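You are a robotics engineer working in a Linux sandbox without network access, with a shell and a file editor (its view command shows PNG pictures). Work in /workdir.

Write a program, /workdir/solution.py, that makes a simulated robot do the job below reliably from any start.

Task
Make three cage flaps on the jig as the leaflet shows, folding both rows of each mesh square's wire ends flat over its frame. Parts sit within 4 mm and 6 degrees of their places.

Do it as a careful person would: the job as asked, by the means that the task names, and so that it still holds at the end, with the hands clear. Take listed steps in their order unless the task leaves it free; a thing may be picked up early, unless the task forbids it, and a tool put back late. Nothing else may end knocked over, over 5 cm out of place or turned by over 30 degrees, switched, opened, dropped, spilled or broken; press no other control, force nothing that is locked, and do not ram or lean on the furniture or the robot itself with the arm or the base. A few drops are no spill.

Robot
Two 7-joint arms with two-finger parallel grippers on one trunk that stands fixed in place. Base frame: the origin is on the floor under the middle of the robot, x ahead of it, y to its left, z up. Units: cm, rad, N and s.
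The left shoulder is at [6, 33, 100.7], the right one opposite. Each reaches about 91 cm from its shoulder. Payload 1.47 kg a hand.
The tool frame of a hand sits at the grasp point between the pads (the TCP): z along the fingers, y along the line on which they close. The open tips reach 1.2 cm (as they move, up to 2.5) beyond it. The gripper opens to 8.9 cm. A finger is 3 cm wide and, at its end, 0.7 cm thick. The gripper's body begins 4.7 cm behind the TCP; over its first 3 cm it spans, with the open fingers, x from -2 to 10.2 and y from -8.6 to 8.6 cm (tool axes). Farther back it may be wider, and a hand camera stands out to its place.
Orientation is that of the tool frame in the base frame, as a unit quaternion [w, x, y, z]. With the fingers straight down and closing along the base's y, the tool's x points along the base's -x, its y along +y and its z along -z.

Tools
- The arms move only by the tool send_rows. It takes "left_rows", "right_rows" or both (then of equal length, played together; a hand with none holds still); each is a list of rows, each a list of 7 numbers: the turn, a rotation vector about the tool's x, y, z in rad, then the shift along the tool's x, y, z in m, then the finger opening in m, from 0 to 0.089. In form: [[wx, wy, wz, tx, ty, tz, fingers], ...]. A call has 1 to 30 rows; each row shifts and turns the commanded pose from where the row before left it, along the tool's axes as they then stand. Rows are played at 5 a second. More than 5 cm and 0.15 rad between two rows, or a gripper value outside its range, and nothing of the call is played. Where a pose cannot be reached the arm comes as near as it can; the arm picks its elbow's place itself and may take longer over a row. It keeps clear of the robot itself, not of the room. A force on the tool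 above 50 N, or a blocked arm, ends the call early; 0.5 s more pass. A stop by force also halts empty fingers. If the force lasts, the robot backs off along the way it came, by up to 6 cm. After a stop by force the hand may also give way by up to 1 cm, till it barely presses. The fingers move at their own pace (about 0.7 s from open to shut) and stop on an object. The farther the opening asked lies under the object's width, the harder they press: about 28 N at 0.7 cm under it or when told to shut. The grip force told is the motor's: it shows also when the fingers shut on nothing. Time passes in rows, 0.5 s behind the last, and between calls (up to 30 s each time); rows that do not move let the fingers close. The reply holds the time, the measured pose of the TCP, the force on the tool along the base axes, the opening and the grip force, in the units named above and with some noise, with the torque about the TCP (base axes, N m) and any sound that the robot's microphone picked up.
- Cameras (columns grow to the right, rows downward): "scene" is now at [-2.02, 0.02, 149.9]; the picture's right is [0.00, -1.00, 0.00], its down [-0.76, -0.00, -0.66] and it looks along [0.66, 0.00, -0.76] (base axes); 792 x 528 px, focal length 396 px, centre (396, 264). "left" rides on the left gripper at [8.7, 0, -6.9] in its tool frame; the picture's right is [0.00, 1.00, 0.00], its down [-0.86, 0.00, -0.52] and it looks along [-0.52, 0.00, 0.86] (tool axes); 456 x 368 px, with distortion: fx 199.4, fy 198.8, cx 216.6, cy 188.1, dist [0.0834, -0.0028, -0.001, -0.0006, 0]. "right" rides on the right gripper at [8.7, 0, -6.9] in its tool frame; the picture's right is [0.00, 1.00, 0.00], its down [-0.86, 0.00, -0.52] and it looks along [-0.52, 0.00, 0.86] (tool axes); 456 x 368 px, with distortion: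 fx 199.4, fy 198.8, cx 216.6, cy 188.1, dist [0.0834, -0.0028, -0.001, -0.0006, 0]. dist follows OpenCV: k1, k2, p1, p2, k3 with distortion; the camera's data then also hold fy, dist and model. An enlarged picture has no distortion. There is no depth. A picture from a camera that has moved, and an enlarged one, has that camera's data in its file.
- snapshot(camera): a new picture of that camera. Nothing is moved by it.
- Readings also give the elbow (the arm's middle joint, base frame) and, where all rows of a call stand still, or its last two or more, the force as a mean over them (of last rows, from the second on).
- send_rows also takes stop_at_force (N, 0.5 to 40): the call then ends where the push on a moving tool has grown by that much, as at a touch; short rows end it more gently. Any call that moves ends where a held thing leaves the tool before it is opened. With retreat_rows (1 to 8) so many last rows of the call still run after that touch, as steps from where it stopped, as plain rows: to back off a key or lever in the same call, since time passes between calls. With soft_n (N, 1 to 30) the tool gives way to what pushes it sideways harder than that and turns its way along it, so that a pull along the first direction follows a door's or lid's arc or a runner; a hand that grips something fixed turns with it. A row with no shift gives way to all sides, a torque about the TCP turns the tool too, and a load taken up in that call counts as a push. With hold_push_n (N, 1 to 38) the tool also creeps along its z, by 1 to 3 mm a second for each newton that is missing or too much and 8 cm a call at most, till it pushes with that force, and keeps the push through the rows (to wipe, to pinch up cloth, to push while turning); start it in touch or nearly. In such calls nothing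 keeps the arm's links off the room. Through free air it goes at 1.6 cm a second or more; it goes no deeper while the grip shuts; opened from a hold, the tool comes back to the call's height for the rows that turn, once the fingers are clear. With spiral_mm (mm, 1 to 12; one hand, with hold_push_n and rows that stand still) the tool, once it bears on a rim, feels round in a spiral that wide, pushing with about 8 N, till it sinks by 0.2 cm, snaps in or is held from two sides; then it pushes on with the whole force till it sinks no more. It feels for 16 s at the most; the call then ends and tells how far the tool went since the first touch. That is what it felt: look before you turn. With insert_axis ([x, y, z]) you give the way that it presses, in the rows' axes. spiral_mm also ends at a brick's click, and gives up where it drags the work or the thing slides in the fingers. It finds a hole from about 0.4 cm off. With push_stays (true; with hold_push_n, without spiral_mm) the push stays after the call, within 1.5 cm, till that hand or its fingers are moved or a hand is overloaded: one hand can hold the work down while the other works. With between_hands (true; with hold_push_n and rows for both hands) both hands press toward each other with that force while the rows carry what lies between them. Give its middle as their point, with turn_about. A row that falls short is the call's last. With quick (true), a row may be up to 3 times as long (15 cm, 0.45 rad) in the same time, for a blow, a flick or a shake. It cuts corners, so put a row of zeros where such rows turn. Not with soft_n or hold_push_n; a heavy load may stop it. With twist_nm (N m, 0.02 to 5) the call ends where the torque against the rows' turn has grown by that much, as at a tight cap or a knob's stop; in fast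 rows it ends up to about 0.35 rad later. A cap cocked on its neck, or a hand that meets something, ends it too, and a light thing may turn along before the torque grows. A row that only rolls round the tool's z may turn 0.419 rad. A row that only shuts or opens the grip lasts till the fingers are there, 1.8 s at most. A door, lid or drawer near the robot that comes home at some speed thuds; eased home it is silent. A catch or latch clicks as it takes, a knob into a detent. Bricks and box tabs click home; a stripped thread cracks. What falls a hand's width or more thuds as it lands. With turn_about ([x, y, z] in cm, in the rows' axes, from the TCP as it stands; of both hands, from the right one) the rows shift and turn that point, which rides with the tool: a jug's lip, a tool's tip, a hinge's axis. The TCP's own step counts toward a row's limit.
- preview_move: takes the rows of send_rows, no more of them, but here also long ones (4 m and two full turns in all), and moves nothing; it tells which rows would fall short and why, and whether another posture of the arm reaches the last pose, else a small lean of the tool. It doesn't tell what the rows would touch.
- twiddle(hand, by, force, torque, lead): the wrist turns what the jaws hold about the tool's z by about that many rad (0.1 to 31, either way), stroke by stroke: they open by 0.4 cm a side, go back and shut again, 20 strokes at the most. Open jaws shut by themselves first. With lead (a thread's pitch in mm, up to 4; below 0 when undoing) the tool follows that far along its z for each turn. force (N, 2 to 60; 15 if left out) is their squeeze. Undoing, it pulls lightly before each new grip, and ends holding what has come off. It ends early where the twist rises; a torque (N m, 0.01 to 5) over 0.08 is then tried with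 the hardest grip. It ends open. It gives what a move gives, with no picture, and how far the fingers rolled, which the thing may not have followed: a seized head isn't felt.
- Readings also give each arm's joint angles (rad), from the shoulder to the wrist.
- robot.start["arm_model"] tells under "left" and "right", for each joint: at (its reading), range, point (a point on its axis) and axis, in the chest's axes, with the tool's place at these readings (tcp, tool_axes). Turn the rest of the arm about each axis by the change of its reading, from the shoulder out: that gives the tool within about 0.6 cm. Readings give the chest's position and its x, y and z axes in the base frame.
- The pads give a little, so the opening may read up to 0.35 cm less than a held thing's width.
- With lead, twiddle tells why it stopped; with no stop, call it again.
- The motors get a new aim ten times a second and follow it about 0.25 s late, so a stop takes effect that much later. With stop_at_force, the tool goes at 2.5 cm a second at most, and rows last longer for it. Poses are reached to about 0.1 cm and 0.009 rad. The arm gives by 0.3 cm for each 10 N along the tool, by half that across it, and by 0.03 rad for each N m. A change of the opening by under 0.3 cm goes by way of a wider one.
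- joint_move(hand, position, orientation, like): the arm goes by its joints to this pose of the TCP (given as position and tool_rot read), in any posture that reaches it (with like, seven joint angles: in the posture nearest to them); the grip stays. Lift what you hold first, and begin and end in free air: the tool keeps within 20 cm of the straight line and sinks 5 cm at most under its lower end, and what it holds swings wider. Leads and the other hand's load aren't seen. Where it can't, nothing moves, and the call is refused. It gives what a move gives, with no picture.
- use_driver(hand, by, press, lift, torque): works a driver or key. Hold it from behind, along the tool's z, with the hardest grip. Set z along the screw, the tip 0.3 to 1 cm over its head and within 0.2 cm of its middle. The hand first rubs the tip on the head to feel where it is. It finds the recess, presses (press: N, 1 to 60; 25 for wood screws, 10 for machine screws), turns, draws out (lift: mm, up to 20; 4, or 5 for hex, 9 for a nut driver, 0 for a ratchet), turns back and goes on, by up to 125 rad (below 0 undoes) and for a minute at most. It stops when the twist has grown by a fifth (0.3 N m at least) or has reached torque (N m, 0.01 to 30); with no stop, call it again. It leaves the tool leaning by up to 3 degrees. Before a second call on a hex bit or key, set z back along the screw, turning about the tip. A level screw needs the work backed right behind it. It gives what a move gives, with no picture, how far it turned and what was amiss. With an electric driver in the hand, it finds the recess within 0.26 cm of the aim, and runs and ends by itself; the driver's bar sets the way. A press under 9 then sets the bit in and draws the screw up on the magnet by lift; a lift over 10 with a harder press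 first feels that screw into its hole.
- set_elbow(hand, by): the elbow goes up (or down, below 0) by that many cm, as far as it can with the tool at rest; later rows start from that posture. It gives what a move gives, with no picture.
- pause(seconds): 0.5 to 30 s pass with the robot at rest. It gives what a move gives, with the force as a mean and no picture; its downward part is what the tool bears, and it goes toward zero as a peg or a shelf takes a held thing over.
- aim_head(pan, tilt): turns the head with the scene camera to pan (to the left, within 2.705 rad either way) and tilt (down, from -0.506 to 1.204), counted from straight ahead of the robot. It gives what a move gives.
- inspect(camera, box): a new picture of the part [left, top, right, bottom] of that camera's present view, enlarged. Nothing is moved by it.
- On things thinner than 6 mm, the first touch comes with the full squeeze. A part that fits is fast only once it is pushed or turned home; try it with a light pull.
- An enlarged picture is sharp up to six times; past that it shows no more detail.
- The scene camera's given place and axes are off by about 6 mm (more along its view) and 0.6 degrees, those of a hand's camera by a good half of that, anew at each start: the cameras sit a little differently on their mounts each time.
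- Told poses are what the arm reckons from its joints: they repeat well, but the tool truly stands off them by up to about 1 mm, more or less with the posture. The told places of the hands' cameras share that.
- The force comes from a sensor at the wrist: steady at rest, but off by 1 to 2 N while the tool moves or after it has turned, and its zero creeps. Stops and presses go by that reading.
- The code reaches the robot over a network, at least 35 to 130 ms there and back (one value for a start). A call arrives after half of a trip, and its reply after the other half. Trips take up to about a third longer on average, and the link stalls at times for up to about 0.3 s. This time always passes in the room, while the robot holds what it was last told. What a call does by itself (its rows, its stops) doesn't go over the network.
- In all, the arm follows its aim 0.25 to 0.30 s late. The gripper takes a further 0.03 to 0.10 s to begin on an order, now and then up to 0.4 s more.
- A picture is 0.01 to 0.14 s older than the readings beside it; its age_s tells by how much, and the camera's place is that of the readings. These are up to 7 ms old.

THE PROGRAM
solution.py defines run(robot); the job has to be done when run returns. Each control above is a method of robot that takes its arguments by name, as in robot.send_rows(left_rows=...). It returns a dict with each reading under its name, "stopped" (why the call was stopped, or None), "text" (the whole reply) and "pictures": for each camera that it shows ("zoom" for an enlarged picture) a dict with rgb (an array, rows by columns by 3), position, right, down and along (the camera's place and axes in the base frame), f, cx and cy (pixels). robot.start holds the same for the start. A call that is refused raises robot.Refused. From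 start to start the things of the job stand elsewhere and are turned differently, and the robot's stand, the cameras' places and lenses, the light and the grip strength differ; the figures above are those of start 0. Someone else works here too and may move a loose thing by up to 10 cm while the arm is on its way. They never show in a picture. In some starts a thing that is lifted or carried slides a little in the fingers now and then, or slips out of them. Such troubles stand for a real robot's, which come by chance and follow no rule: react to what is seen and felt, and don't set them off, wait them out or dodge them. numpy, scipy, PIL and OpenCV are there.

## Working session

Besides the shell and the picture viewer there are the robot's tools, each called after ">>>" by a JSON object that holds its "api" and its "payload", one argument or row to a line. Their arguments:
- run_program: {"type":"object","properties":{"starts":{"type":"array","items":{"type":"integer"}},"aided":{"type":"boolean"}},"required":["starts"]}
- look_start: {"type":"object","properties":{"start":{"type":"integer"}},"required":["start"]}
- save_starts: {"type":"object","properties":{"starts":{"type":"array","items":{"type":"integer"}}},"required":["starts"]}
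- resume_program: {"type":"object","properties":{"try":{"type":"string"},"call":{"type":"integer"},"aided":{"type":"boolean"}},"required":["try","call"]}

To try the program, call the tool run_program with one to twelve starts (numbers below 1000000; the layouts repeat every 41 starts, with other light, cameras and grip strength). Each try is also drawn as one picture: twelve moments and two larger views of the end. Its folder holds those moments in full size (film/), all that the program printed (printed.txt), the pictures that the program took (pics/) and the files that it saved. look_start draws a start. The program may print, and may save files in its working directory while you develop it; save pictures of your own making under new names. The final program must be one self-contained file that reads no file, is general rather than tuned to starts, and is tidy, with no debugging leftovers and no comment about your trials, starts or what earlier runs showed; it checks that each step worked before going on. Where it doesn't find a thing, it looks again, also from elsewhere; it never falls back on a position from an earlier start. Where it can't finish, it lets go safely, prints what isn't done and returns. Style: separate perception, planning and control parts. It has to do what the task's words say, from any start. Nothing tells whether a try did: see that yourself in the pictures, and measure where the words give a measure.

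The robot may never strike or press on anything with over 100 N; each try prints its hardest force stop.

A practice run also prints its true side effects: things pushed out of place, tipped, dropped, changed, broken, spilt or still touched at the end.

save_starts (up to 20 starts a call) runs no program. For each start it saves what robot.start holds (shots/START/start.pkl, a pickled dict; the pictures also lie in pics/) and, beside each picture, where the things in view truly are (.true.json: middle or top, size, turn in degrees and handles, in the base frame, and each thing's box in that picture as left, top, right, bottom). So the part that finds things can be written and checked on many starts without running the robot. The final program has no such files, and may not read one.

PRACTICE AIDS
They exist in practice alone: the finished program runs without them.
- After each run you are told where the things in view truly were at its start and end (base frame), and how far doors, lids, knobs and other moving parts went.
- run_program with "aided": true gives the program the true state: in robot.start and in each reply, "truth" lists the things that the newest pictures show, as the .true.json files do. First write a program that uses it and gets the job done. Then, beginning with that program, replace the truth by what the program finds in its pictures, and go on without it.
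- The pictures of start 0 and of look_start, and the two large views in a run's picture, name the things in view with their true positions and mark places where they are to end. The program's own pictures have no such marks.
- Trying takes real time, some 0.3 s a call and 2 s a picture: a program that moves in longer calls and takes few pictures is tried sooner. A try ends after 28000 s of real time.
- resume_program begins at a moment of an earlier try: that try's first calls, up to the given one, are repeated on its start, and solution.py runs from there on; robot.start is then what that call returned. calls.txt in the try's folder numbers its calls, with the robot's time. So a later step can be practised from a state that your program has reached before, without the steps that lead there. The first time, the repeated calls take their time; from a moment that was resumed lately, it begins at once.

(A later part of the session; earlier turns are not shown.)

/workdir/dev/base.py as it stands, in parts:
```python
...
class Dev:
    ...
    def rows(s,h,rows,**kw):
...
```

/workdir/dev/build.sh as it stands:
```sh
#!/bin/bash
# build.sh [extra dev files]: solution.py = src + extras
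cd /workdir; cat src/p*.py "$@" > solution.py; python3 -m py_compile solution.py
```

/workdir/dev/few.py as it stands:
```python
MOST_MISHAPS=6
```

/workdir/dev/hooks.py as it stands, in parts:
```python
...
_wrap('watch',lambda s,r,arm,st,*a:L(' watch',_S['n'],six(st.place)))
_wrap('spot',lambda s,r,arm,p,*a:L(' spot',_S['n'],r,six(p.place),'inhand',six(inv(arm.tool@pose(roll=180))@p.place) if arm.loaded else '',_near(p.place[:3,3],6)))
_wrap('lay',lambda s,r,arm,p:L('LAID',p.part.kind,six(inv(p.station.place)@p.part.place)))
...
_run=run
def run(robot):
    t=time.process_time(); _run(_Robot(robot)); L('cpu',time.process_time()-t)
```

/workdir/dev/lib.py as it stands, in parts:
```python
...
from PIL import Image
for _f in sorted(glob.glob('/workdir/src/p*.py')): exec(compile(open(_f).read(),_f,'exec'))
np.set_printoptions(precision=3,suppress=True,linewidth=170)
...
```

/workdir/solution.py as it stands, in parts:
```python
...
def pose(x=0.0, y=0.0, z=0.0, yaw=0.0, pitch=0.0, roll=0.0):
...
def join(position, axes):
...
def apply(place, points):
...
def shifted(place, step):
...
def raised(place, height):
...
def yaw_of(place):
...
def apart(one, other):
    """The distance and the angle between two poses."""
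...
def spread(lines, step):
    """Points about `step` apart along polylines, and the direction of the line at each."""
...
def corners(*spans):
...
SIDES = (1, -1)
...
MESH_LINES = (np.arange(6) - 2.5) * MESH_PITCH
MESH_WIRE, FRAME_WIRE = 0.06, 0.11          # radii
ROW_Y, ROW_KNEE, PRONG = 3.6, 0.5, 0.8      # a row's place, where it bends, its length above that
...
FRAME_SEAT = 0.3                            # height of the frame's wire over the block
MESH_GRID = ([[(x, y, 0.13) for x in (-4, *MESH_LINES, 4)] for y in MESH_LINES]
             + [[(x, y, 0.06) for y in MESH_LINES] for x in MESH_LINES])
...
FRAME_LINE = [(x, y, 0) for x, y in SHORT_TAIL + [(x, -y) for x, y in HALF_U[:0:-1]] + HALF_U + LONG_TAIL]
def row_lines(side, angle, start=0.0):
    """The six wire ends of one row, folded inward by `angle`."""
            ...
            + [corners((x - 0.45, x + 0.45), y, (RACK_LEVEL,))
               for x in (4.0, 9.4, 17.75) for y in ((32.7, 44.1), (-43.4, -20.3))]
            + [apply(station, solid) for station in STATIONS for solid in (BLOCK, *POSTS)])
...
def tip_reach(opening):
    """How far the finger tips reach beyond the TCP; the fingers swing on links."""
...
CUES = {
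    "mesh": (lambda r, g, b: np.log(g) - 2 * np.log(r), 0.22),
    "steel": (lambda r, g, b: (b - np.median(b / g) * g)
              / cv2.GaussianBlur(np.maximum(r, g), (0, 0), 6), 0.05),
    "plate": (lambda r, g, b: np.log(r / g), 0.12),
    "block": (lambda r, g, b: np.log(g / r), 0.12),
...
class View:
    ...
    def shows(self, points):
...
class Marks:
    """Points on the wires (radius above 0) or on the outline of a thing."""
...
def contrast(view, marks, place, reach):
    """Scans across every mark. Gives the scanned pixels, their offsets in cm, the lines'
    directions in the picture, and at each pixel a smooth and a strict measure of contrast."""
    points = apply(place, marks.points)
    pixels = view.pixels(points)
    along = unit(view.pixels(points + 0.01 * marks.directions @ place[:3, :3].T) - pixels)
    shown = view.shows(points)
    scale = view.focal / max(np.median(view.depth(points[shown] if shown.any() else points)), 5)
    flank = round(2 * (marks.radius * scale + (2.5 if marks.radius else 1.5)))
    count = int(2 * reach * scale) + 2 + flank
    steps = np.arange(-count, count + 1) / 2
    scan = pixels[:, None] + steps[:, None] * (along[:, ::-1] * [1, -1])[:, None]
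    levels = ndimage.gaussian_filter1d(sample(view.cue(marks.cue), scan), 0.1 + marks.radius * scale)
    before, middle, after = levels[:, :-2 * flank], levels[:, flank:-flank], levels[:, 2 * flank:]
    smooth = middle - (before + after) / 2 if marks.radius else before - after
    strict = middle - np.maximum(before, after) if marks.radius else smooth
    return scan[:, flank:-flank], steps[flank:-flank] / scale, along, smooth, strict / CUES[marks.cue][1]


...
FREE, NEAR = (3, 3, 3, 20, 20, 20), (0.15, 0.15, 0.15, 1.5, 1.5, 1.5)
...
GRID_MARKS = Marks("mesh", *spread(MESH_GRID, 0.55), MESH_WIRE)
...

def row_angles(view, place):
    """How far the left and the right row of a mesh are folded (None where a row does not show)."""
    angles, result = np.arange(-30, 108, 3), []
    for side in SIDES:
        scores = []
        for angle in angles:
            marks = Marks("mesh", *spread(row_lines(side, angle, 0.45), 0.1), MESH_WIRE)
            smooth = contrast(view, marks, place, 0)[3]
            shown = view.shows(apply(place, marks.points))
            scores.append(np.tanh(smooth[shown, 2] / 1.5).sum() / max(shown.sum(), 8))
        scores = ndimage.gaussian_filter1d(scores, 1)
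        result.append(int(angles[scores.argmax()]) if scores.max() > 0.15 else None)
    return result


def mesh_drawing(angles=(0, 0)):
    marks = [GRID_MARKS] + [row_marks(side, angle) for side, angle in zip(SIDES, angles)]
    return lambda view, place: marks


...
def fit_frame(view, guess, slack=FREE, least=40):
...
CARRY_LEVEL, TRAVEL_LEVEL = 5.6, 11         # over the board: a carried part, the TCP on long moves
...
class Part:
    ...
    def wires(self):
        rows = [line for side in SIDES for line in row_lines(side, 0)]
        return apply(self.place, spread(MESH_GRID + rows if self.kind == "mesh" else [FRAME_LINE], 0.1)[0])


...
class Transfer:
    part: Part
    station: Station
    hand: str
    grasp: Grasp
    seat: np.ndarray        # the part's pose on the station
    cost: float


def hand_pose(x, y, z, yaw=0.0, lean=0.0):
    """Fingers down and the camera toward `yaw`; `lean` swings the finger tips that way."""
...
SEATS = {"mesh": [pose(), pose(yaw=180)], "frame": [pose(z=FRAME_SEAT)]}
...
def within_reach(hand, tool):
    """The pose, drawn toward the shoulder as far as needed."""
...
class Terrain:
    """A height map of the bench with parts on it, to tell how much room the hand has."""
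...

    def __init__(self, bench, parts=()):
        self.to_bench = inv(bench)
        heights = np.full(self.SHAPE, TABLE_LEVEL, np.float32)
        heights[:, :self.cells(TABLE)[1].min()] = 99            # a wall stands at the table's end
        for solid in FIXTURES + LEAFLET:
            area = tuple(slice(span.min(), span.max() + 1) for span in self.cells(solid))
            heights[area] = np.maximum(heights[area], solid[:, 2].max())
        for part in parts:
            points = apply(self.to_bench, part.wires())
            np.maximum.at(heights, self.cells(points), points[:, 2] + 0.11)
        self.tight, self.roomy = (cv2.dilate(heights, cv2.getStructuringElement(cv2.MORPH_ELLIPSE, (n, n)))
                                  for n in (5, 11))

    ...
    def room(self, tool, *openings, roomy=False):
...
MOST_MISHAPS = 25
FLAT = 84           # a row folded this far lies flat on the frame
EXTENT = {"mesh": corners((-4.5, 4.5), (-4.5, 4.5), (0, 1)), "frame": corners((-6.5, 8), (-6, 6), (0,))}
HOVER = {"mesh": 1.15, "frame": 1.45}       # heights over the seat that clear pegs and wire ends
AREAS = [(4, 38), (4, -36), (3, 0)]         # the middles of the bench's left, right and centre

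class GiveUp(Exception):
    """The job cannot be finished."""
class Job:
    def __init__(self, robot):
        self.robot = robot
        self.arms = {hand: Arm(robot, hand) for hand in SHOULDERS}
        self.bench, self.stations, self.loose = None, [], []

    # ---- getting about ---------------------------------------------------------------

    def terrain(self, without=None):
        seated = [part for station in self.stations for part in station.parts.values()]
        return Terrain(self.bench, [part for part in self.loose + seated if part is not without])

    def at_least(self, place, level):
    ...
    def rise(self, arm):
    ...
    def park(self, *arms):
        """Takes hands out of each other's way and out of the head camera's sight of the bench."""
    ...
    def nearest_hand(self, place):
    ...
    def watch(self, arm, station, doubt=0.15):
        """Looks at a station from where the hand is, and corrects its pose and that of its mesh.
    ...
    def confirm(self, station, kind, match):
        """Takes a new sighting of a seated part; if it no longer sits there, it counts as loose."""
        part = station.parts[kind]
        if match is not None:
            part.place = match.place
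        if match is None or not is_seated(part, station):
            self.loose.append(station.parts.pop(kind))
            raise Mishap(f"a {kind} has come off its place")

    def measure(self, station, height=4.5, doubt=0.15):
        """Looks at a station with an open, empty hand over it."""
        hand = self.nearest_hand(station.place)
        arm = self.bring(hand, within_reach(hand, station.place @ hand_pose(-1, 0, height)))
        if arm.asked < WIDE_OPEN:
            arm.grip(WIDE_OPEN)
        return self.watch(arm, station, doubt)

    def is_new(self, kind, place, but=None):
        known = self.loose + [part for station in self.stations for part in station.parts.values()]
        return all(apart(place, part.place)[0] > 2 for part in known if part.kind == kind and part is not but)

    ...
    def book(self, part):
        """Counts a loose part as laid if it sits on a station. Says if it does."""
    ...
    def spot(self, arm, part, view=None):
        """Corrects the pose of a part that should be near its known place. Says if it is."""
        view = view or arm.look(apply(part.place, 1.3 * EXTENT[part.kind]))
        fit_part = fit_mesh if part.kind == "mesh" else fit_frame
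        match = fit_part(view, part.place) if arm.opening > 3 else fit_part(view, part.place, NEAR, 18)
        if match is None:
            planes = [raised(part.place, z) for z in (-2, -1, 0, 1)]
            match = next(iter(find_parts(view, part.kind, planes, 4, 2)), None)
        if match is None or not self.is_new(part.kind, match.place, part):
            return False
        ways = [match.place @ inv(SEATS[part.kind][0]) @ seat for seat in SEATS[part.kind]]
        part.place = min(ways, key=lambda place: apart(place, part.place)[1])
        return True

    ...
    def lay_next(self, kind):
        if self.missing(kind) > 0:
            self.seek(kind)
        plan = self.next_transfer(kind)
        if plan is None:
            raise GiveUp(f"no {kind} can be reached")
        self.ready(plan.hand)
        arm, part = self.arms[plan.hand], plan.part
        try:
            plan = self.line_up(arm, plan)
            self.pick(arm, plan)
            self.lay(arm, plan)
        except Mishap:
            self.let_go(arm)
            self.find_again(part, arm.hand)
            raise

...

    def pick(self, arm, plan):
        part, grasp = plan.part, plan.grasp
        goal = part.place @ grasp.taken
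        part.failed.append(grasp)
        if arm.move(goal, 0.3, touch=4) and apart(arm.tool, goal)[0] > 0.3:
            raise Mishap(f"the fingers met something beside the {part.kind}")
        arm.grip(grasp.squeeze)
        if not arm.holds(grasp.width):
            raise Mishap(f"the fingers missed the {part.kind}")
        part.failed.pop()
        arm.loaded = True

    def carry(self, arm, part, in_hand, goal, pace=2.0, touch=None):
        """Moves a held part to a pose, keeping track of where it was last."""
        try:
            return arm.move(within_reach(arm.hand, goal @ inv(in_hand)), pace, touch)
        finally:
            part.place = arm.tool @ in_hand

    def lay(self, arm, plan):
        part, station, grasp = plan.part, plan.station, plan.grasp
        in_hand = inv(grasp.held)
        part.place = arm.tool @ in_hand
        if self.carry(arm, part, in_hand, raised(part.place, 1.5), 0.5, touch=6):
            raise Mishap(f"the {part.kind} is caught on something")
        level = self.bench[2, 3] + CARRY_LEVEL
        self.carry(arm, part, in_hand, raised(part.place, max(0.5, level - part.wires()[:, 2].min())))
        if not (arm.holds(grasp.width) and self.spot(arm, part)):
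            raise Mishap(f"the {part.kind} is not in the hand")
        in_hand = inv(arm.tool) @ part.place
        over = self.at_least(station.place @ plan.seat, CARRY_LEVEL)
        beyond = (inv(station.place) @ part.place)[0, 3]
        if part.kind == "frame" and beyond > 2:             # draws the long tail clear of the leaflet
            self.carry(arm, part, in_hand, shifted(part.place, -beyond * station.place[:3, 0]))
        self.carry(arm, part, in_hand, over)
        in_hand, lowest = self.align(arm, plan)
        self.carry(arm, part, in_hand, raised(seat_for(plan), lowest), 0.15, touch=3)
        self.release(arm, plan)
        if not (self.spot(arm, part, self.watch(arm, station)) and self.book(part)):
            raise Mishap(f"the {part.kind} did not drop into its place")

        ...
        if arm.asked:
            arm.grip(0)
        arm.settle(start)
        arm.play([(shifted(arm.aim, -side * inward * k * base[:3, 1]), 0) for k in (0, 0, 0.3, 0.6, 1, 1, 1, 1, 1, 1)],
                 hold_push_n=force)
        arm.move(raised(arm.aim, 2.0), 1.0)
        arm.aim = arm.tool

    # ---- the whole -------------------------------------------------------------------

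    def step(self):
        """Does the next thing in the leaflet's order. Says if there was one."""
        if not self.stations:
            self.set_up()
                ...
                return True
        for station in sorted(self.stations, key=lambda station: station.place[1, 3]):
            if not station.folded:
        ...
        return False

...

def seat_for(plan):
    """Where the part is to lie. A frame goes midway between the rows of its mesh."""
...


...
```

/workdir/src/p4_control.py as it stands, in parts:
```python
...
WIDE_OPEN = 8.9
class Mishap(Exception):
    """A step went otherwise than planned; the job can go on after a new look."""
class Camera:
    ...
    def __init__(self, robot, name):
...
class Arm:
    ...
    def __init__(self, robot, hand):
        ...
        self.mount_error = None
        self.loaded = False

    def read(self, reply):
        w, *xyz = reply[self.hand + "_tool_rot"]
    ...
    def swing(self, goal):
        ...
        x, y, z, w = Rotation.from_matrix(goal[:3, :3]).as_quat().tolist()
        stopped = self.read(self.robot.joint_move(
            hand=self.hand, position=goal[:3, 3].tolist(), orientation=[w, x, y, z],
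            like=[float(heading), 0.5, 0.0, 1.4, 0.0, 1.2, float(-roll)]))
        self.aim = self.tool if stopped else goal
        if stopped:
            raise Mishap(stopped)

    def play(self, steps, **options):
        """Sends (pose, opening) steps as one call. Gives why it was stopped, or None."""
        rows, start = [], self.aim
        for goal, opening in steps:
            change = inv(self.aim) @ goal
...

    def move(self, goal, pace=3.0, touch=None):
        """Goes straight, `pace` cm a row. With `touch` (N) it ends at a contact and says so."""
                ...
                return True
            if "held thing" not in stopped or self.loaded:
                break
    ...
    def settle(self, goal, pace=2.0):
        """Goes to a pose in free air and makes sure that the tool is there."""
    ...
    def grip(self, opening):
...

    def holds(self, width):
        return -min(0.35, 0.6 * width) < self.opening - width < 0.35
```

View /tmp/m.png

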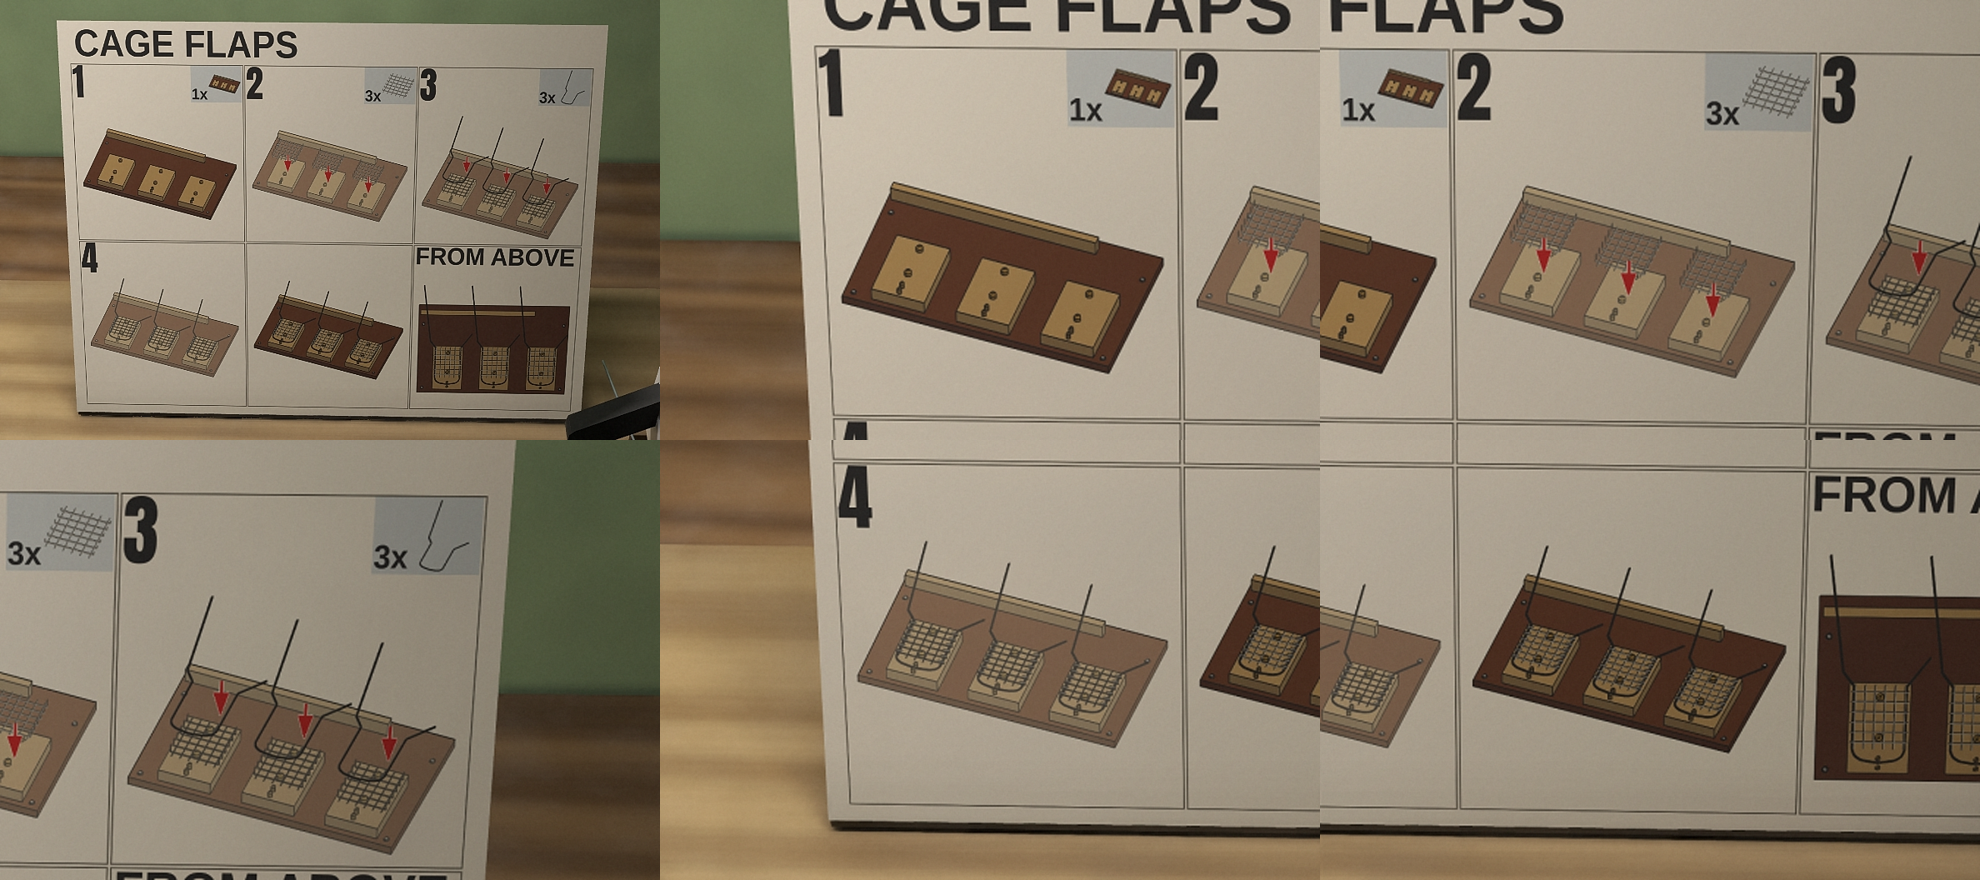

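```bash
cd /workdir; cat > dev/ed.py <<'E'
def sub(f,a,b,n=1):
    f=[g for g in __import__('glob').glob('/workdir/src/p*.py') if f'/p{f}' in g][0] if isinstance(f,int) else f
    s=open(f).read(); assert s.count(a)>=1,(f,a); open(f,'w').write(s.replace(a,b) if n==0 else s.replace(a,b,n))
def between(f,a,b,new):
    f=[g for g in __import__('glob').glob('/workdir/src/p*.py') if f'/p{f}' in g][0]
    s=open(f).read(); i=s.index(a); j=s.index(b,i) if b else len(s); open(f,'w').write(s[:i]+new+s[j:])
E
python3 - <<'E'
exec(open('/workdir/dev/ed.py').read())
sub(1,'((32.7, 44.1), (-43.4, -20.3))','((32.2, 44.1), (-43.4, -20.1))')
between(2,'def row_angles','def mesh_drawing','''def row_angles(view, place):
    """How far the left and the right row of a mesh are folded (None where a row does not show)."""
    usual = np.median(contrast(view, GRID_MARKS, place, 0)[3][:, 2])
    angles, result = np.arange(-30, 108, 3), []
    for side in SIDES:
        scores = []
        for angle in angles:
            marks = Marks("mesh", *spread(row_lines(side, angle, 0.45), 0.1), MESH_WIRE)
            *_, smooth, strict = contrast(view, marks, place, 0)
            lenient = (1.4 * smooth - 0.4 * strict)[view.shows(apply(place, marks.points)), 2]
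            scores.append(np.tanh(lenient / usual / 1.5).sum() / max(len(lenient), 8))
        scores = ndimage.gaussian_filter1d(scores, 1)
        result.append(int(angles[scores.argmax()]) if scores.max() > 0.2 else None)
    return result


''')
sub(2,'''    return scan[:, flank:-flank], steps[flank:-flank] / scale, along, smooth, strict / CUES[marks.cue][1]''',
'''    least = CUES[marks.cue][1]
    return scan[:, flank:-flank], steps[flank:-flank] / scale, along, smooth / least, strict / least''')
sub(3,'''        rows = [line for side in SIDES for line in row_lines(side, 0)]
        return apply(self.place, spread(MESH_GRID + rows if self.kind == "mesh" else [FRAME_LINE], 0.1)[0])
''','''        crests = [[(x, side * ROW_Y, ROW_KNEE + PRONG) for x in (-3.3, 3.3)] for side in SIDES]
        return apply(self.place, spread(MESH_GRID + crests if self.kind == "mesh" else [FRAME_LINE], 0.1)[0])
''')
sub(3,'''    def __init__(self, bench, parts=()):''','''    def __init__(self, bench, parts, margin):''')
sub(3,'points[:, 2] + 0.11)','points[:, 2] + FRAME_WIRE + margin)')
sub(4,'''        self.loaded = False

''','''        self.trail = []         # the way by which a held part has come

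''')
sub(4,'or self.loaded:','or self.trail:')
between(4,'        stopped = self.read(self.robot.joint_move(','    def play','''        try:
            stopped = self.read(self.robot.joint_move(
                hand=self.hand, position=goal[:3, 3].tolist(), orientation=[w, x, y, z],
                like=[float(heading), 0.5, 0.0, 1.4, 0.0, 1.2, float(-roll)]))
        except self.robot.Refused:
            stopped = self.move(goal)
        self.aim = self.tool if stopped else goal
        if stopped:
            raise Mishap(stopped)

''')
sub(4,'''    def holds(self, width):''','''    def feels_something(self):
        return self.opening > self.asked + 0.05

    def holds(self, width):''')
sub(5,'FLAT = 84 ','FLAT = 87 ')
sub(5,'''        self.bench, self.stations, self.loose = None, [], []
''','''        self.bench, self.stations, self.loose = None, [], []
        self.mishaps = 0
''')
sub(5,'''    def terrain(self, without=None):
        seated = [part for station in self.stations for part in station.parts.values()]
        return Terrain(self.bench, [part for part in self.loose + seated if part is not without])
''','''    def parts(self):
        return self.loose + [part for station in self.stations for part in station.parts.values()]

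    def terrain(self, without=None, margin=0.45):
        return Terrain(self.bench, [part for part in self.parts() if part is not without], margin)

    def aside(self):
        """A small step that changes with every mishap, so that no failed look is merely repeated."""
        return pose(-(self.mishaps % 2), (0, 0.8, -0.8)[self.mishaps % 3])
''')
sub(5,'''        known = self.loose + [part for station in self.stations for part in station.parts.values()]
        return all(apart(place, part.place)[0] > 2 for part in known if part.kind == kind and part is not but)''',
'''        return all(apart(place, part.place)[0] > 2 for part in self.parts() if part.kind == kind and part is not but)''')
sub(5,'def measure(self, station, height=4.5,','def measure(self, station, height=4.2,')
sub(5,'station.place @ hand_pose(-1, 0, height)','station.place @ self.aside() @ hand_pose(0.5, 0, height)')
sub(5,'''        except Mishap:
            self.let_go(arm)''','''        except (Mishap, self.robot.Refused):
            self.let_go(arm)''')
between(5,'    def pick(','    # ---- the whole','''    def pick(self, arm, plan):
        part, grasp = plan.part, plan.grasp
        goal = part.place @ grasp.taken
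        part.failed.append(grasp)
        if arm.move(goal, 0.3, touch=4) and apart(arm.tool, goal)[0] > SHORTFALL[part.kind]:
            raise Mishap(f"the fingers met something beside the {part.kind}")
        arm.grip(grasp.squeeze)
        if not arm.holds(grasp.width):
            raise Mishap(f"the fingers missed the {part.kind}")
        part.failed.pop()
        plan.in_hand = inv(grasp.held)
        part.place = arm.tool @ plan.in_hand

    def carry(self, arm, plan, goal, pace=2.0, touch=None):
        """Moves a held part to a pose, keeping track of where it was last."""
        arm.trail.append(arm.aim)
        try:
            return arm.move(within_reach(arm.hand, goal @ inv(plan.in_hand)), pace, touch)
        finally:
            plan.part.place = arm.tool @ plan.in_hand

    def check_hold(self, arm, plan, view=None):
        """Feels and sees that the part is still held, and how it now sits in the fingers."""
        if not (arm.holds(plan.grasp.width) and self.spot(arm, plan.part, None if plan.grasp.is_pinch else view)):
            raise Mishap(f"the {plan.part.kind} is not in the hand")
        plan.in_hand = inv(arm.tool) @ plan.part.place

    def lay(self, arm, plan):
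        part, station = plan.part, plan.station
        if self.carry(arm, plan, raised(part.place, 1.5), 0.5, touch=6):
            raise Mishap(f"the {part.kind} is caught on something")
        level = self.bench[2, 3] + CARRY_LEVEL
        self.carry(arm, plan, raised(part.place, max(0.5, level - part.wires()[:, 2].min())))
        self.check_hold(arm, plan)
        beyond = (inv(station.place) @ part.place)[0, 3]
        if part.kind == "frame" and beyond > 2:             # draws the long tail clear of the leaflet
            self.carry(arm, plan, shifted(part.place, -beyond * station.place[:3, 0]))
        self.carry(arm, plan, self.at_least(station.place @ plan.seat, CARRY_LEVEL))
        lowest = self.align(arm, plan)
        if lowest < HOVER[part.kind] - 0.15:
            self.carry(arm, plan, raised(seat_for(plan), lowest), 0.15, touch=2.5)
        arm.trail = []
        arm.grip(plan.grasp.width + 0.7)
        arm.move(within_reach(arm.hand, raised(arm.aim, 2.2)), 1.0)
        arm.grip(WIDE_OPEN)
        view = self.measure(station) if plan.grasp.is_pinch else self.watch(arm, station)
        if not (self.spot(arm, part, view) and self.book(part)):
            raise Mishap(f"the {part.kind} did not drop into its place")

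    def align(self, arm, plan):
        """Steers a held part to just over its seat by sight. Gives the least height over the
        seat that it can be lowered to before the fingers meet something."""
        part = plan.part
        terrain = self.terrain(part, 0.2)
        for attempt in range(7):
            self.check_hold(arm, plan, self.watch(arm, plan.station))
            seat = seat_for(plan)
            lowest = max(0.05, -terrain.room(seat @ inv(plan.in_hand), plan.grasp.width))
            goal = raised(seat, max(lowest, HOVER[part.kind]))
            misses = apply(part.place, ROW_ENDS) - apply(goal, ROW_ENDS)
            if norm(misses @ seat[:3, :3] * [0.6, 1, 0.35], axis=1).max() < PLAY[part.kind] + 0.015 * attempt:
                break
            arm.aim = arm.tool
            if attempt:
                self.carry(arm, plan, raised(goal, 0.3))
            self.carry(arm, plan, goal, 0.6)
        return lowest

    def let_go(self, arm):
        """Puts back whatever the hand still holds, and lifts the hand clear."""
        trail, arm.trail = arm.trail, []
        if trail and arm.feels_something():
            for place in trail[:0:-1]:
                arm.move(place, 2.0)
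            arm.move(raised(trail[0], 0.1), 0.3, touch=3)
        if arm.feels_something():
            arm.grip(min(WIDE_OPEN, arm.opening + 0.6))
        self.rise(arm)

    # ---- folding ---------------------------------------------------------------------

    def check(self, station):
        """Looks that both parts still sit on a station, and gives the angles of the two rows."""
        view = self.measure(station)
        self.confirm(station, "frame", fit_frame(view, raised(station.place, FRAME_SEAT)))
        angles = row_angles(view, station.parts["mesh"].place)
        if None in angles:
            raise Mishap("a row of wire ends does not show")
        return angles

    def fold(self, station):
        arm = self.arms[self.nearest_hand(station.place)]
        for attempt in range(7):
            angles = self.check(station)
            if min(angles) >= FLAT - (3 if attempt > 3 else 0):
                station.folded = True
                return
            if min(angles) < 28:
                bend_rows(arm, station.place, min(1.05 + 0.08 * attempt, 1.25))
                continue
            mesh = pose(*station.parts["mesh"].place[:2, 3], station.place[2, 3], yaw_of(station.place))
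            for side, angle in zip(SIDES, angles):
                if angle < FLAT:
                    press_row(arm, mesh, side, angle, 0.5 + 0.12 * attempt)
        raise Mishap("a row of wire ends does not lie flat")

''')
between(5,'        for station in sorted(self.stations, key','def seat_for','''        order = sorted(self.stations, key=lambda station: station.place[1, 3])
        for station in order:
            if not station.folded:
                self.fold(station)
                return True
        for station in order[-2::-1]:       # a last look at the flaps that were finished earlier
            station.folded = min(self.check(station)) >= FLAT - 3
        return not all(station.folded for station in order)

    def work(self):
        for self.mishaps in range(MOST_MISHAPS):
            try:
                while self.step():
                    pass
                return
            except (Mishap, self.robot.Refused) as trouble:
                print("Trying again:", trouble)
        raise GiveUp("too many steps failed")

    def withdraw(self):
        for arm in self.arms.values():
            try:
                self.let_go(arm)
                self.park(arm)
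            except (Mishap, self.robot.Refused) as trouble:
                print(f"The {arm.hand} hand did not get back to its rest:", trouble)

    def report(self):
        for name, station in itertools.zip_longest(("middle", "left", "right"), self.stations):
            undone = [f"{kind} not laid" for kind in SEATS if station is None or kind not in station.parts]
            if station is None or not station.folded:
                undone.append("rows not folded")
            print(f"The {name} flap:", ", ".join(undone) or "done")


''')
between(5,'def run(robot)',None,'''def run(robot):
    job = Job(robot)
    try:
        job.work()
    except GiveUp as reason:
        print("Not finished:", reason)
    job.withdraw()
    job.report()
''')
sub(5,'''            self.loose.append(station.parts.pop(kind))
''','''            self.loose.append(station.parts.pop(kind))
            station.folded = False
''')
sub(5,'''AREAS = [''','''PLAY = {"mesh": 0.1, "frame": 0.05}          # how well a part must be lined up with its seat
SHORTFALL = {"mesh": 0.5, "frame": 0.3}     # how far over a planned grasp the fingers still get a hold
ROW_ENDS = corners(MESH_LINES[::5], (-ROW_Y, ROW_Y), [0])
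AREAS = [''')
sub(5,'''        match = fit_part(view, part.place) if arm.opening > 3 else fit_part(view, part.place, NEAR, 18)
''','''        hidden = view.shows(part.wires()).mean() < 0.5
        match = fit_part(view, part.place, NEAR, 18) if hidden else fit_part(view, part.place)
''')
sub(3,'''    seat: np.ndarray        # the part's pose on the station
    cost: float
''','''    seat: np.ndarray        # the part's pose on the station
    cost: float
    in_hand: np.ndarray = None      # the part's pose in the tool frame, once it is held
''')
open('/workdir/src/p4_control.py','a').write('''

def bend_rows(arm, station, height):
    """Pinches both rows of wire ends at a height near their tips, which bends them half way."""
    tool = station @ hand_pose(0, 0, height + tip_reach(7.35))
    arm.asked = 8.1
    arm.move(raised(tool, 1.0))
    arm.settle(tool, 1.0)
    arm.play([(arm.aim, opening) for opening in (7.0, 6.6, 6.2, 5.85, 5.5)])
    arm.move(raised(tool, 1.3))


def press_row(arm, mesh, side, angle, depth):
    """Presses a half bent row flat with the shut finger tips. The arm is springy: aiming `depth`
    under the block's top gives the push, and aiming inward keeps the tips from sliding off."""
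    def tool(y, height):
        return mesh @ hand_pose(0, side * y, height + tip_reach(0))

    _, y, height = row_lines(1, angle)[0][1] + [0, -0.05, MESH_WIRE]
    arm.move(tool(y, 1.9))
    if arm.asked:
        arm.grip(0)
    arm.settle(tool(y, height + 0.2))
    stroke = [(y, height + 0.2), (y - 0.1, height - 0.3), (2.45, height - 0.75), (2.45, -depth)]
    way = [*spread([stroke], 0.2)[0], *stroke[-1:] * 5, (2.7, 0), (2.85, 0.5), (2.85, 1.1), (2.85, 1.9)]
    stopped = arm.play([(tool(*point), 0) for point in way])
    if stopped:
        raise Mishap(stopped)
''')
sub('/workdir/dev/hooks.py','arm.loaded','arm.trail')
E
cat dev/few.py; echo "MOST_MISHAPS=10" > dev/few.py; bash dev/build.sh dev/hooks.py dev/few.py; grep -n loaded solution.py; python3 -m pyflakes solution.py 2>&1 | head -3
```

```text
MOST_MISHAPS=6
python3.13: No module named pyflakes
```

>>> {"api": "run_program", "payload": {
  "starts": [0,2,3,5,6,8],
  "aided": true
}}

```text
start 0: the program ran to its end; ended at 353 s after 286 calls; force stops 0; side effects: none; picture: runs/021_start0/film.png
truly, at the start (base frame, cm): pronged mesh square middle [58.0, 39.7, 75.4], turned 48.0 degrees; bent flap frame middle [79.1, 42.3, 77.3], turned -90.0 degrees; pronged mesh square middle [70.0, 32.0, 75.4], turned -90.0 degrees; bent flap frame middle [79.1, -20.7, 77.3], turned -90.0 degrees; pronged mesh square middle [60.6, -21.1, 75.4], turned 95.0 degrees; bent flap frame middle [79.1, -32.4, 77.3], turned -90.0 degrees; flap jig middle [68.5, 5.7, 77.1], turned -90.0 degrees
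truly, at the end (base frame, cm): pronged mesh square middle [64.9, 5.1, 78.4], turned 90.0 degrees; bent flap frame middle [71.9, 17.9, 78.5], turned -89.0 degrees; pronged mesh square middle [64.9, 17.5, 78.4], turned -90.0 degrees; bent flap frame middle [71.9, 5.5, 78.5], turned -89.0 degrees; pronged mesh square middle [64.9, -7.6, 78.4], turned 90.0 degrees; bent flap frame middle [72.1, -7.4, 78.5], turned -90.0 degrees
truly, parts that move: row of wire ends turns from -30 (shut) to 105 (open) degrees: -0 at the start, -0 to -0 on the way, 0 at the end; row of wire ends turns from -30 (shut) to 105 (open) degrees: -0 at the start, -0 to -0 on the way, -0 at the end; row of wire ends turns from -30 (shut) to 105 (open) degrees: 0 at the start, 0 to 0 on the way, 0 at the end; row of wire ends turns from -30 (shut) to 105 (open) degrees: -0 at the start, -0 to -0 on the way, -0 at the end; row of wire ends turns from -30 (shut) to 105 (open) degrees: 0 at the start, 0 to 0 on the way, -0 at the end; row of wire ends turns from -30 (shut) to 105 (open) degrees: -0 at the start, -0 to -0 on the way, 0 at the end; row of wire ends turns from -30 (shut) to 105 (open) degrees: 0 at the start, 0 to 0 on the way, 0 at the end; row of wire ends turns from -30 (shut) to 105 (open) degrees: -0 at the start, -0 to -0 on the way, -0 at the end
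The middle flap: done
The left flap: done
The right flap: done

start 2: the program ran to its end; ended at 415 s after 326 calls; force stops 0; side effects: none; picture: runs/021_start2/film.png
truly, at the start (base frame, cm): pronged mesh square middle [54.4, 35.5, 75.4], turned 166.0 degrees; bent flap frame middle [79.1, 37.3, 77.3], turned -90.0 degrees; pronged mesh square middle [70.0, 27.0, 75.4], turned -90.0 degrees; bent flap frame middle [79.1, -25.7, 77.3], turned -90.0 degrees; pronged mesh square middle [55.9, -38.7, 75.4], turned 80.0 degrees; bent flap frame middle [79.1, -37.4, 77.3], turned -90.0 degrees; flap jig middle [68.5, 0.7, 77.1], turned -90.0 degrees; row of wire ends middle [55.3, -42.2, 76.1], turned to 0.0 degrees (shut -30.0, open 105.0); cage flap job board middle [78.5, 0.0, 75.6], turned -90.0 degrees; row of wire ends middle [70.0, 23.4, 76.1], turned to -0.0 degrees (shut -30.0, open 105.0); row of wire ends middle [70.0, 30.6, 76.1], turned to 0.0 degrees (shut -30.0, open 105.0)
truly, at the end (base frame, cm): pronged mesh square middle [64.9, 0.1, 78.4], turned 90.0 degrees; bent flap frame middle [71.9, 12.9, 78.5], turned -90.0 degrees; pronged mesh square middle [64.9, 12.6, 78.4], turned -90.0 degrees; bent flap frame middle [72.0, 0.4, 78.5], turned -90.0 degrees; pronged mesh square middle [64.9, -12.6, 78.4], turned 90.0 degrees; bent flap frame middle [71.9, -12.3, 78.5], turned -89.0 degrees
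truly, parts that move: row of wire ends turns from -30 (shut) to 105 (open) degrees: 0 at the start, 0 to 0 on the way, 0 at the end; row of wire ends turns from -30 (shut) to 105 (open) degrees: -0 at the start, -0 to -0 on the way, -0 at the end; row of wire ends turns from -30 (shut) to 105 (open) degrees: 0 at the start, 0 to 0 on the way, -0 at the end; row of wire ends turns from -30 (shut) to 105 (open) degrees: 0 at the start, 0 to 0 on the way, 0 at the end; row of wire ends turns from -30 (shut) to 105 (open) degrees: -0 at the start, -0 to -0 on the way, -0 at the end; row of wire ends turns from -30 (shut) to 105 (open) degrees: 0 at the start, 0 to 0 on the way, 0 at the end; row of wire ends turns from -30 (shut) to 105 (open) degrees: -0 at the start, -0 to -0 on the way, -0 at the end; row of wire ends turns from -30 (shut) to 105 (open) degrees: 0 at the start, 0 to 0 on the way, 0 at the end
Trying again: row 1 steps farther than a row can; nothing moved
Trying again: row 1 steps farther than a row can; nothing moved
The middle flap: done
The left flap: done
The right flap: done

start 3: the program ran to its end; ended at 372 s after 302 calls; force stops 0; side effects: none; picture: runs/021_start3/film.png
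truly, at the start (base frame, cm): pronged mesh square middle [54.5, 31.5, 75.4], turned -11.0 degrees; bent flap frame middle [79.1, 37.3, 77.3], turned -90.0 degrees; pronged mesh square middle [80.1, 27.1, 75.4], turned -99.0 degrees; bent flap frame middle [79.1, -25.7, 77.3], turned -90.0 degrees; pronged mesh square middle [63.5, -32.5, 75.4], turned -16.0 degrees; bent flap frame middle [79.1, -37.4, 77.3], turned -90.0 degrees
truly, at the end (base frame, cm): pronged mesh square middle [64.9, 12.6, 78.4], turned -90.0 degrees; bent flap frame middle [72.0, 12.8, 78.5], turned -90.0 degrees; pronged mesh square middle [64.9, 0.1, 78.4], turned -90.0 degrees; bent flap frame middle [72.0, 0.4, 78.5], turned -90.0 degrees; pronged mesh square middle [65.0, -12.6, 78.4], turned -90.0 degrees; bent flap frame middle [72.0, -12.3, 78.5], turned -89.0 degrees
truly, parts that move: row of wire ends turns from -30 (shut) to 105 (open) degrees: -0 at the start, -0 to -0 on the way, 0 at the end; row of wire ends turns from -30 (shut) to 105 (open) degrees: 0 at the start, 0 to 0 on the way, 0 at the end; row of wire ends turns from -30 (shut) to 105 (open) degrees: 0 at the start, 0 to 0 on the way, 0 at the end; row of wire ends turns from -30 (shut) to 105 (open) degrees: -0 at the start, -0 to -0 on the way, -0 at the end; row of wire ends turns from -30 (shut) to 105 (open) degrees: 0 at the start, 0 to 0 on the way, -0 at the end; row of wire ends turns from -30 (shut) to 105 (open) degrees: 0 at the start, 0 to 0 on the way, 0 at the end; row of wire ends turns from -30 (shut) to 105 (open) degrees: -0 at the start, -0 to -0 on the way, 0 at the end; row of wire ends turns from -30 (shut) to 105 (open) degrees: 0 at the start, 0 to 0 on the way, 0 at the end
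The middle flap: done
The left flap: done
The right flap: done

start 5: the program ran to its end; ended at 417 s after 339 calls; force stops 0; side effects: none; picture: runs/021_start5/film.png
truly, at the start (base frame, cm): pronged mesh square middle [59.0, 30.3, 75.4], turned 18.0 degrees; bent flap frame middle [79.1, 37.3, 77.3], turned -90.0 degrees; pronged mesh square middle [70.0, 27.0, 75.4], turned -90.0 degrees; bent flap frame middle [79.1, -25.7, 77.3], turned -90.0 degrees; pronged mesh square middle [56.6, -37.7, 75.4], turned -164.0 degrees; bent flap frame middle [79.1, -37.4, 77.3], turned -90.0 degrees; flap jig middle [68.5, 0.7, 77.1], turned -90.0 degrees
truly, at the end (base frame, cm): pronged mesh square middle [64.9, 0.1, 78.4], turned -90.0 degrees; bent flap frame middle [72.0, 13.0, 78.5], turned -89.0 degrees; pronged mesh square middle [64.9, 12.6, 78.4], turned -90.0 degrees; bent flap frame middle [72.1, -12.4, 78.5], turned -90.0 degrees; pronged mesh square middle [65.0, -12.6, 78.4], turned -90.0 degrees; bent flap frame middle [71.9, 0.4, 78.5], turned -90.0 degrees
truly, parts that move: row of wire ends turns from -30 (shut) to 105 (open) degrees: -0 at the start, -0 to -0 on the way, -0 at the end; row of wire ends turns from -30 (shut) to 105 (open) degrees: 0 at the start, 0 to 0 on the way, 0 at the end; row of wire ends turns from -30 (shut) to 105 (open) degrees: -0 at the start, -0 to -0 on the way, -0 at the end; row of wire ends turns from -30 (shut) to 105 (open) degrees: -0 at the start, -0 to -0 on the way, -0 at the end; row of wire ends turns from -30 (shut) to 105 (open) degrees: -0 at the start, -0 to -0 on the way, 0 at the end; row of wire ends turns from -30 (shut) to 105 (open) degrees: 0 at the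 start, 0 to 0 on the way, 0 at the end; row of wire ends turns from -30 (shut) to 105 (open) degrees: 0 at the start, 0 to 0 on the way, 0 at the end; row of wire ends turns from -30 (shut) to 105 (open) degrees: 0 at the start, 0 to 0 on the way, 0 at the end
Trying again: row 1 steps farther than a row can; nothing moved
Trying again: row 1 steps farther than a row can; nothing moved
The middle flap: done
The left flap: done
The right flap: done

start 6: the program ran to its end; ended at 365 s after 281 calls; force stops 0; side effects: none; picture: runs/021_start6/film.png
truly, at the start (base frame, cm): pronged mesh square middle [55.9, 28.2, 75.4], turned -172.0 degrees; bent flap frame middle [79.1, 32.3, 77.3], turned -90.0 degrees; pronged mesh square middle [67.7, 23.4, 75.4], turned -4.0 degrees; bent flap frame middle [79.1, -30.7, 77.3], turned -90.0 degrees; pronged mesh square middle [59.6, -42.3, 75.4], turned 38.0 degrees; bent flap frame middle [79.1, -42.4, 77.3], turned -90.0 degrees; flap jig middle [68.5, -4.2, 77.1], turned -90.0 degrees
truly, at the end (base frame, cm): pronged mesh square middle [65.0, 7.5, 78.4], turned -90.0 degrees; bent flap frame middle [71.9, 8.0, 78.5], turned -89.0 degrees; pronged mesh square middle [64.9, -5.1, 78.4], turned 90.0 degrees; bent flap frame middle [72.1, -4.8, 78.5], turned -89.0 degrees; pronged mesh square middle [65.0, -17.6, 78.4], turned 89.0 degrees; bent flap frame middle [71.9, -17.4, 78.5], turned -90.0 degrees
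truly, parts that move: row of wire ends turns from -30 (shut) to 105 (open) degrees: 0 at the start, 0 to 0 on the way, 0 at the end; row of wire ends turns from -30 (shut) to 105 (open) degrees: 0 at the start, 0 to 0 on the way, 0 at the end; row of wire ends turns from -30 (shut) to 105 (open) degrees: -0 at the start, -0 to -0 on the way, -0 at the end; row of wire ends turns from -30 (shut) to 105 (open) degrees: 0 at the start, 0 to 0 on the way, 0 at the end; row of wire ends turns from -30 (shut) to 105 (open) degrees: -0 at the start, -0 to -0 on the way, -0 at the end; row of wire ends turns from -30 (shut) to 105 (open) degrees: -0 at the start, -0 to -0 on the way, -0 at the end; row of wire ends turns from -30 (shut) to 105 (open) degrees: 0 at the start, 0 to 0 on the way, -0 at the end; row of wire ends turns from -30 (shut) to 105 (open) degrees: 0 at the start, 0 to 0 on the way, 0 at the end
The middle flap: done
The left flap: done
The right flap: done

start 8: the program ran to its end; ended at 360 s after 287 calls; force stops 0; side effects: none; picture: runs/021_start8/film.png
truly, at the start (base frame, cm): pronged mesh square middle [57.8, 28.7, 75.4], turned -116.0 degrees; bent flap frame middle [79.1, 32.3, 77.3], turned -90.0 degrees; pronged mesh square middle [77.9, 21.2, 75.4], turned -176.0 degrees; bent flap frame middle [79.1, -30.7, 77.3], turned -90.0 degrees; pronged mesh square middle [59.2, -40.9, 75.4], turned -45.0 degrees; bent flap frame middle [79.1, -42.4, 77.3], turned -90.0 degrees; row of wire ends middle [56.2, 25.5, 76.1], turned to 0.0 degrees (shut -30.0, open 105.0); flap jig middle [68.5, -4.3, 77.1], turned -90.0 degrees
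truly, at the end (base frame, cm): pronged mesh square middle [64.9, 7.6, 78.4], turned -90.0 degrees; bent flap frame middle [71.9, 7.9, 78.5], turned -90.0 degrees; pronged mesh square middle [64.9, -5.1, 78.4], turned -90.0 degrees; bent flap frame middle [71.9, -17.4, 78.5], turned -90.0 degrees; pronged mesh square middle [64.9, -17.6, 78.4], turned -91.0 degrees; bent flap frame middle [72.0, -4.8, 78.5], turned -91.0 degrees
truly, parts that move: row of wire ends turns from -30 (shut) to 105 (open) degrees: 0 at the start, 0 to 0 on the way, 0 at the end; row of wire ends turns from -30 (shut) to 105 (open) degrees: 0 at the start, 0 to 0 on the way, -0 at the end; row of wire ends turns from -30 (shut) to 105 (open) degrees: -0 at the start, -0 to -0 on the way, 0 at the end; row of wire ends turns from -30 (shut) to 105 (open) degrees: 0 at the start, 0 to 0 on the way, 0 at the end; row of wire ends turns from -30 (shut) to 105 (open) degrees: -0 at the start, -0 to -0 on the way, 0 at the end; row of wire ends turns from -30 (shut) to 105 (open) degrees: 0 at the start, 0 to 0 on the way, 0 at the end; row of wire ends turns from -30 (shut) to 105 (open) degrees: -0 at the start, -0 to -0 on the way, -0 at the end; row of wire ends turns from -30 (shut) to 105 (open) degrees: 0 at the start, 0 to 0 on the way, 0 at the end
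The middle flap: done
The left flap: done
The right flap: done
```

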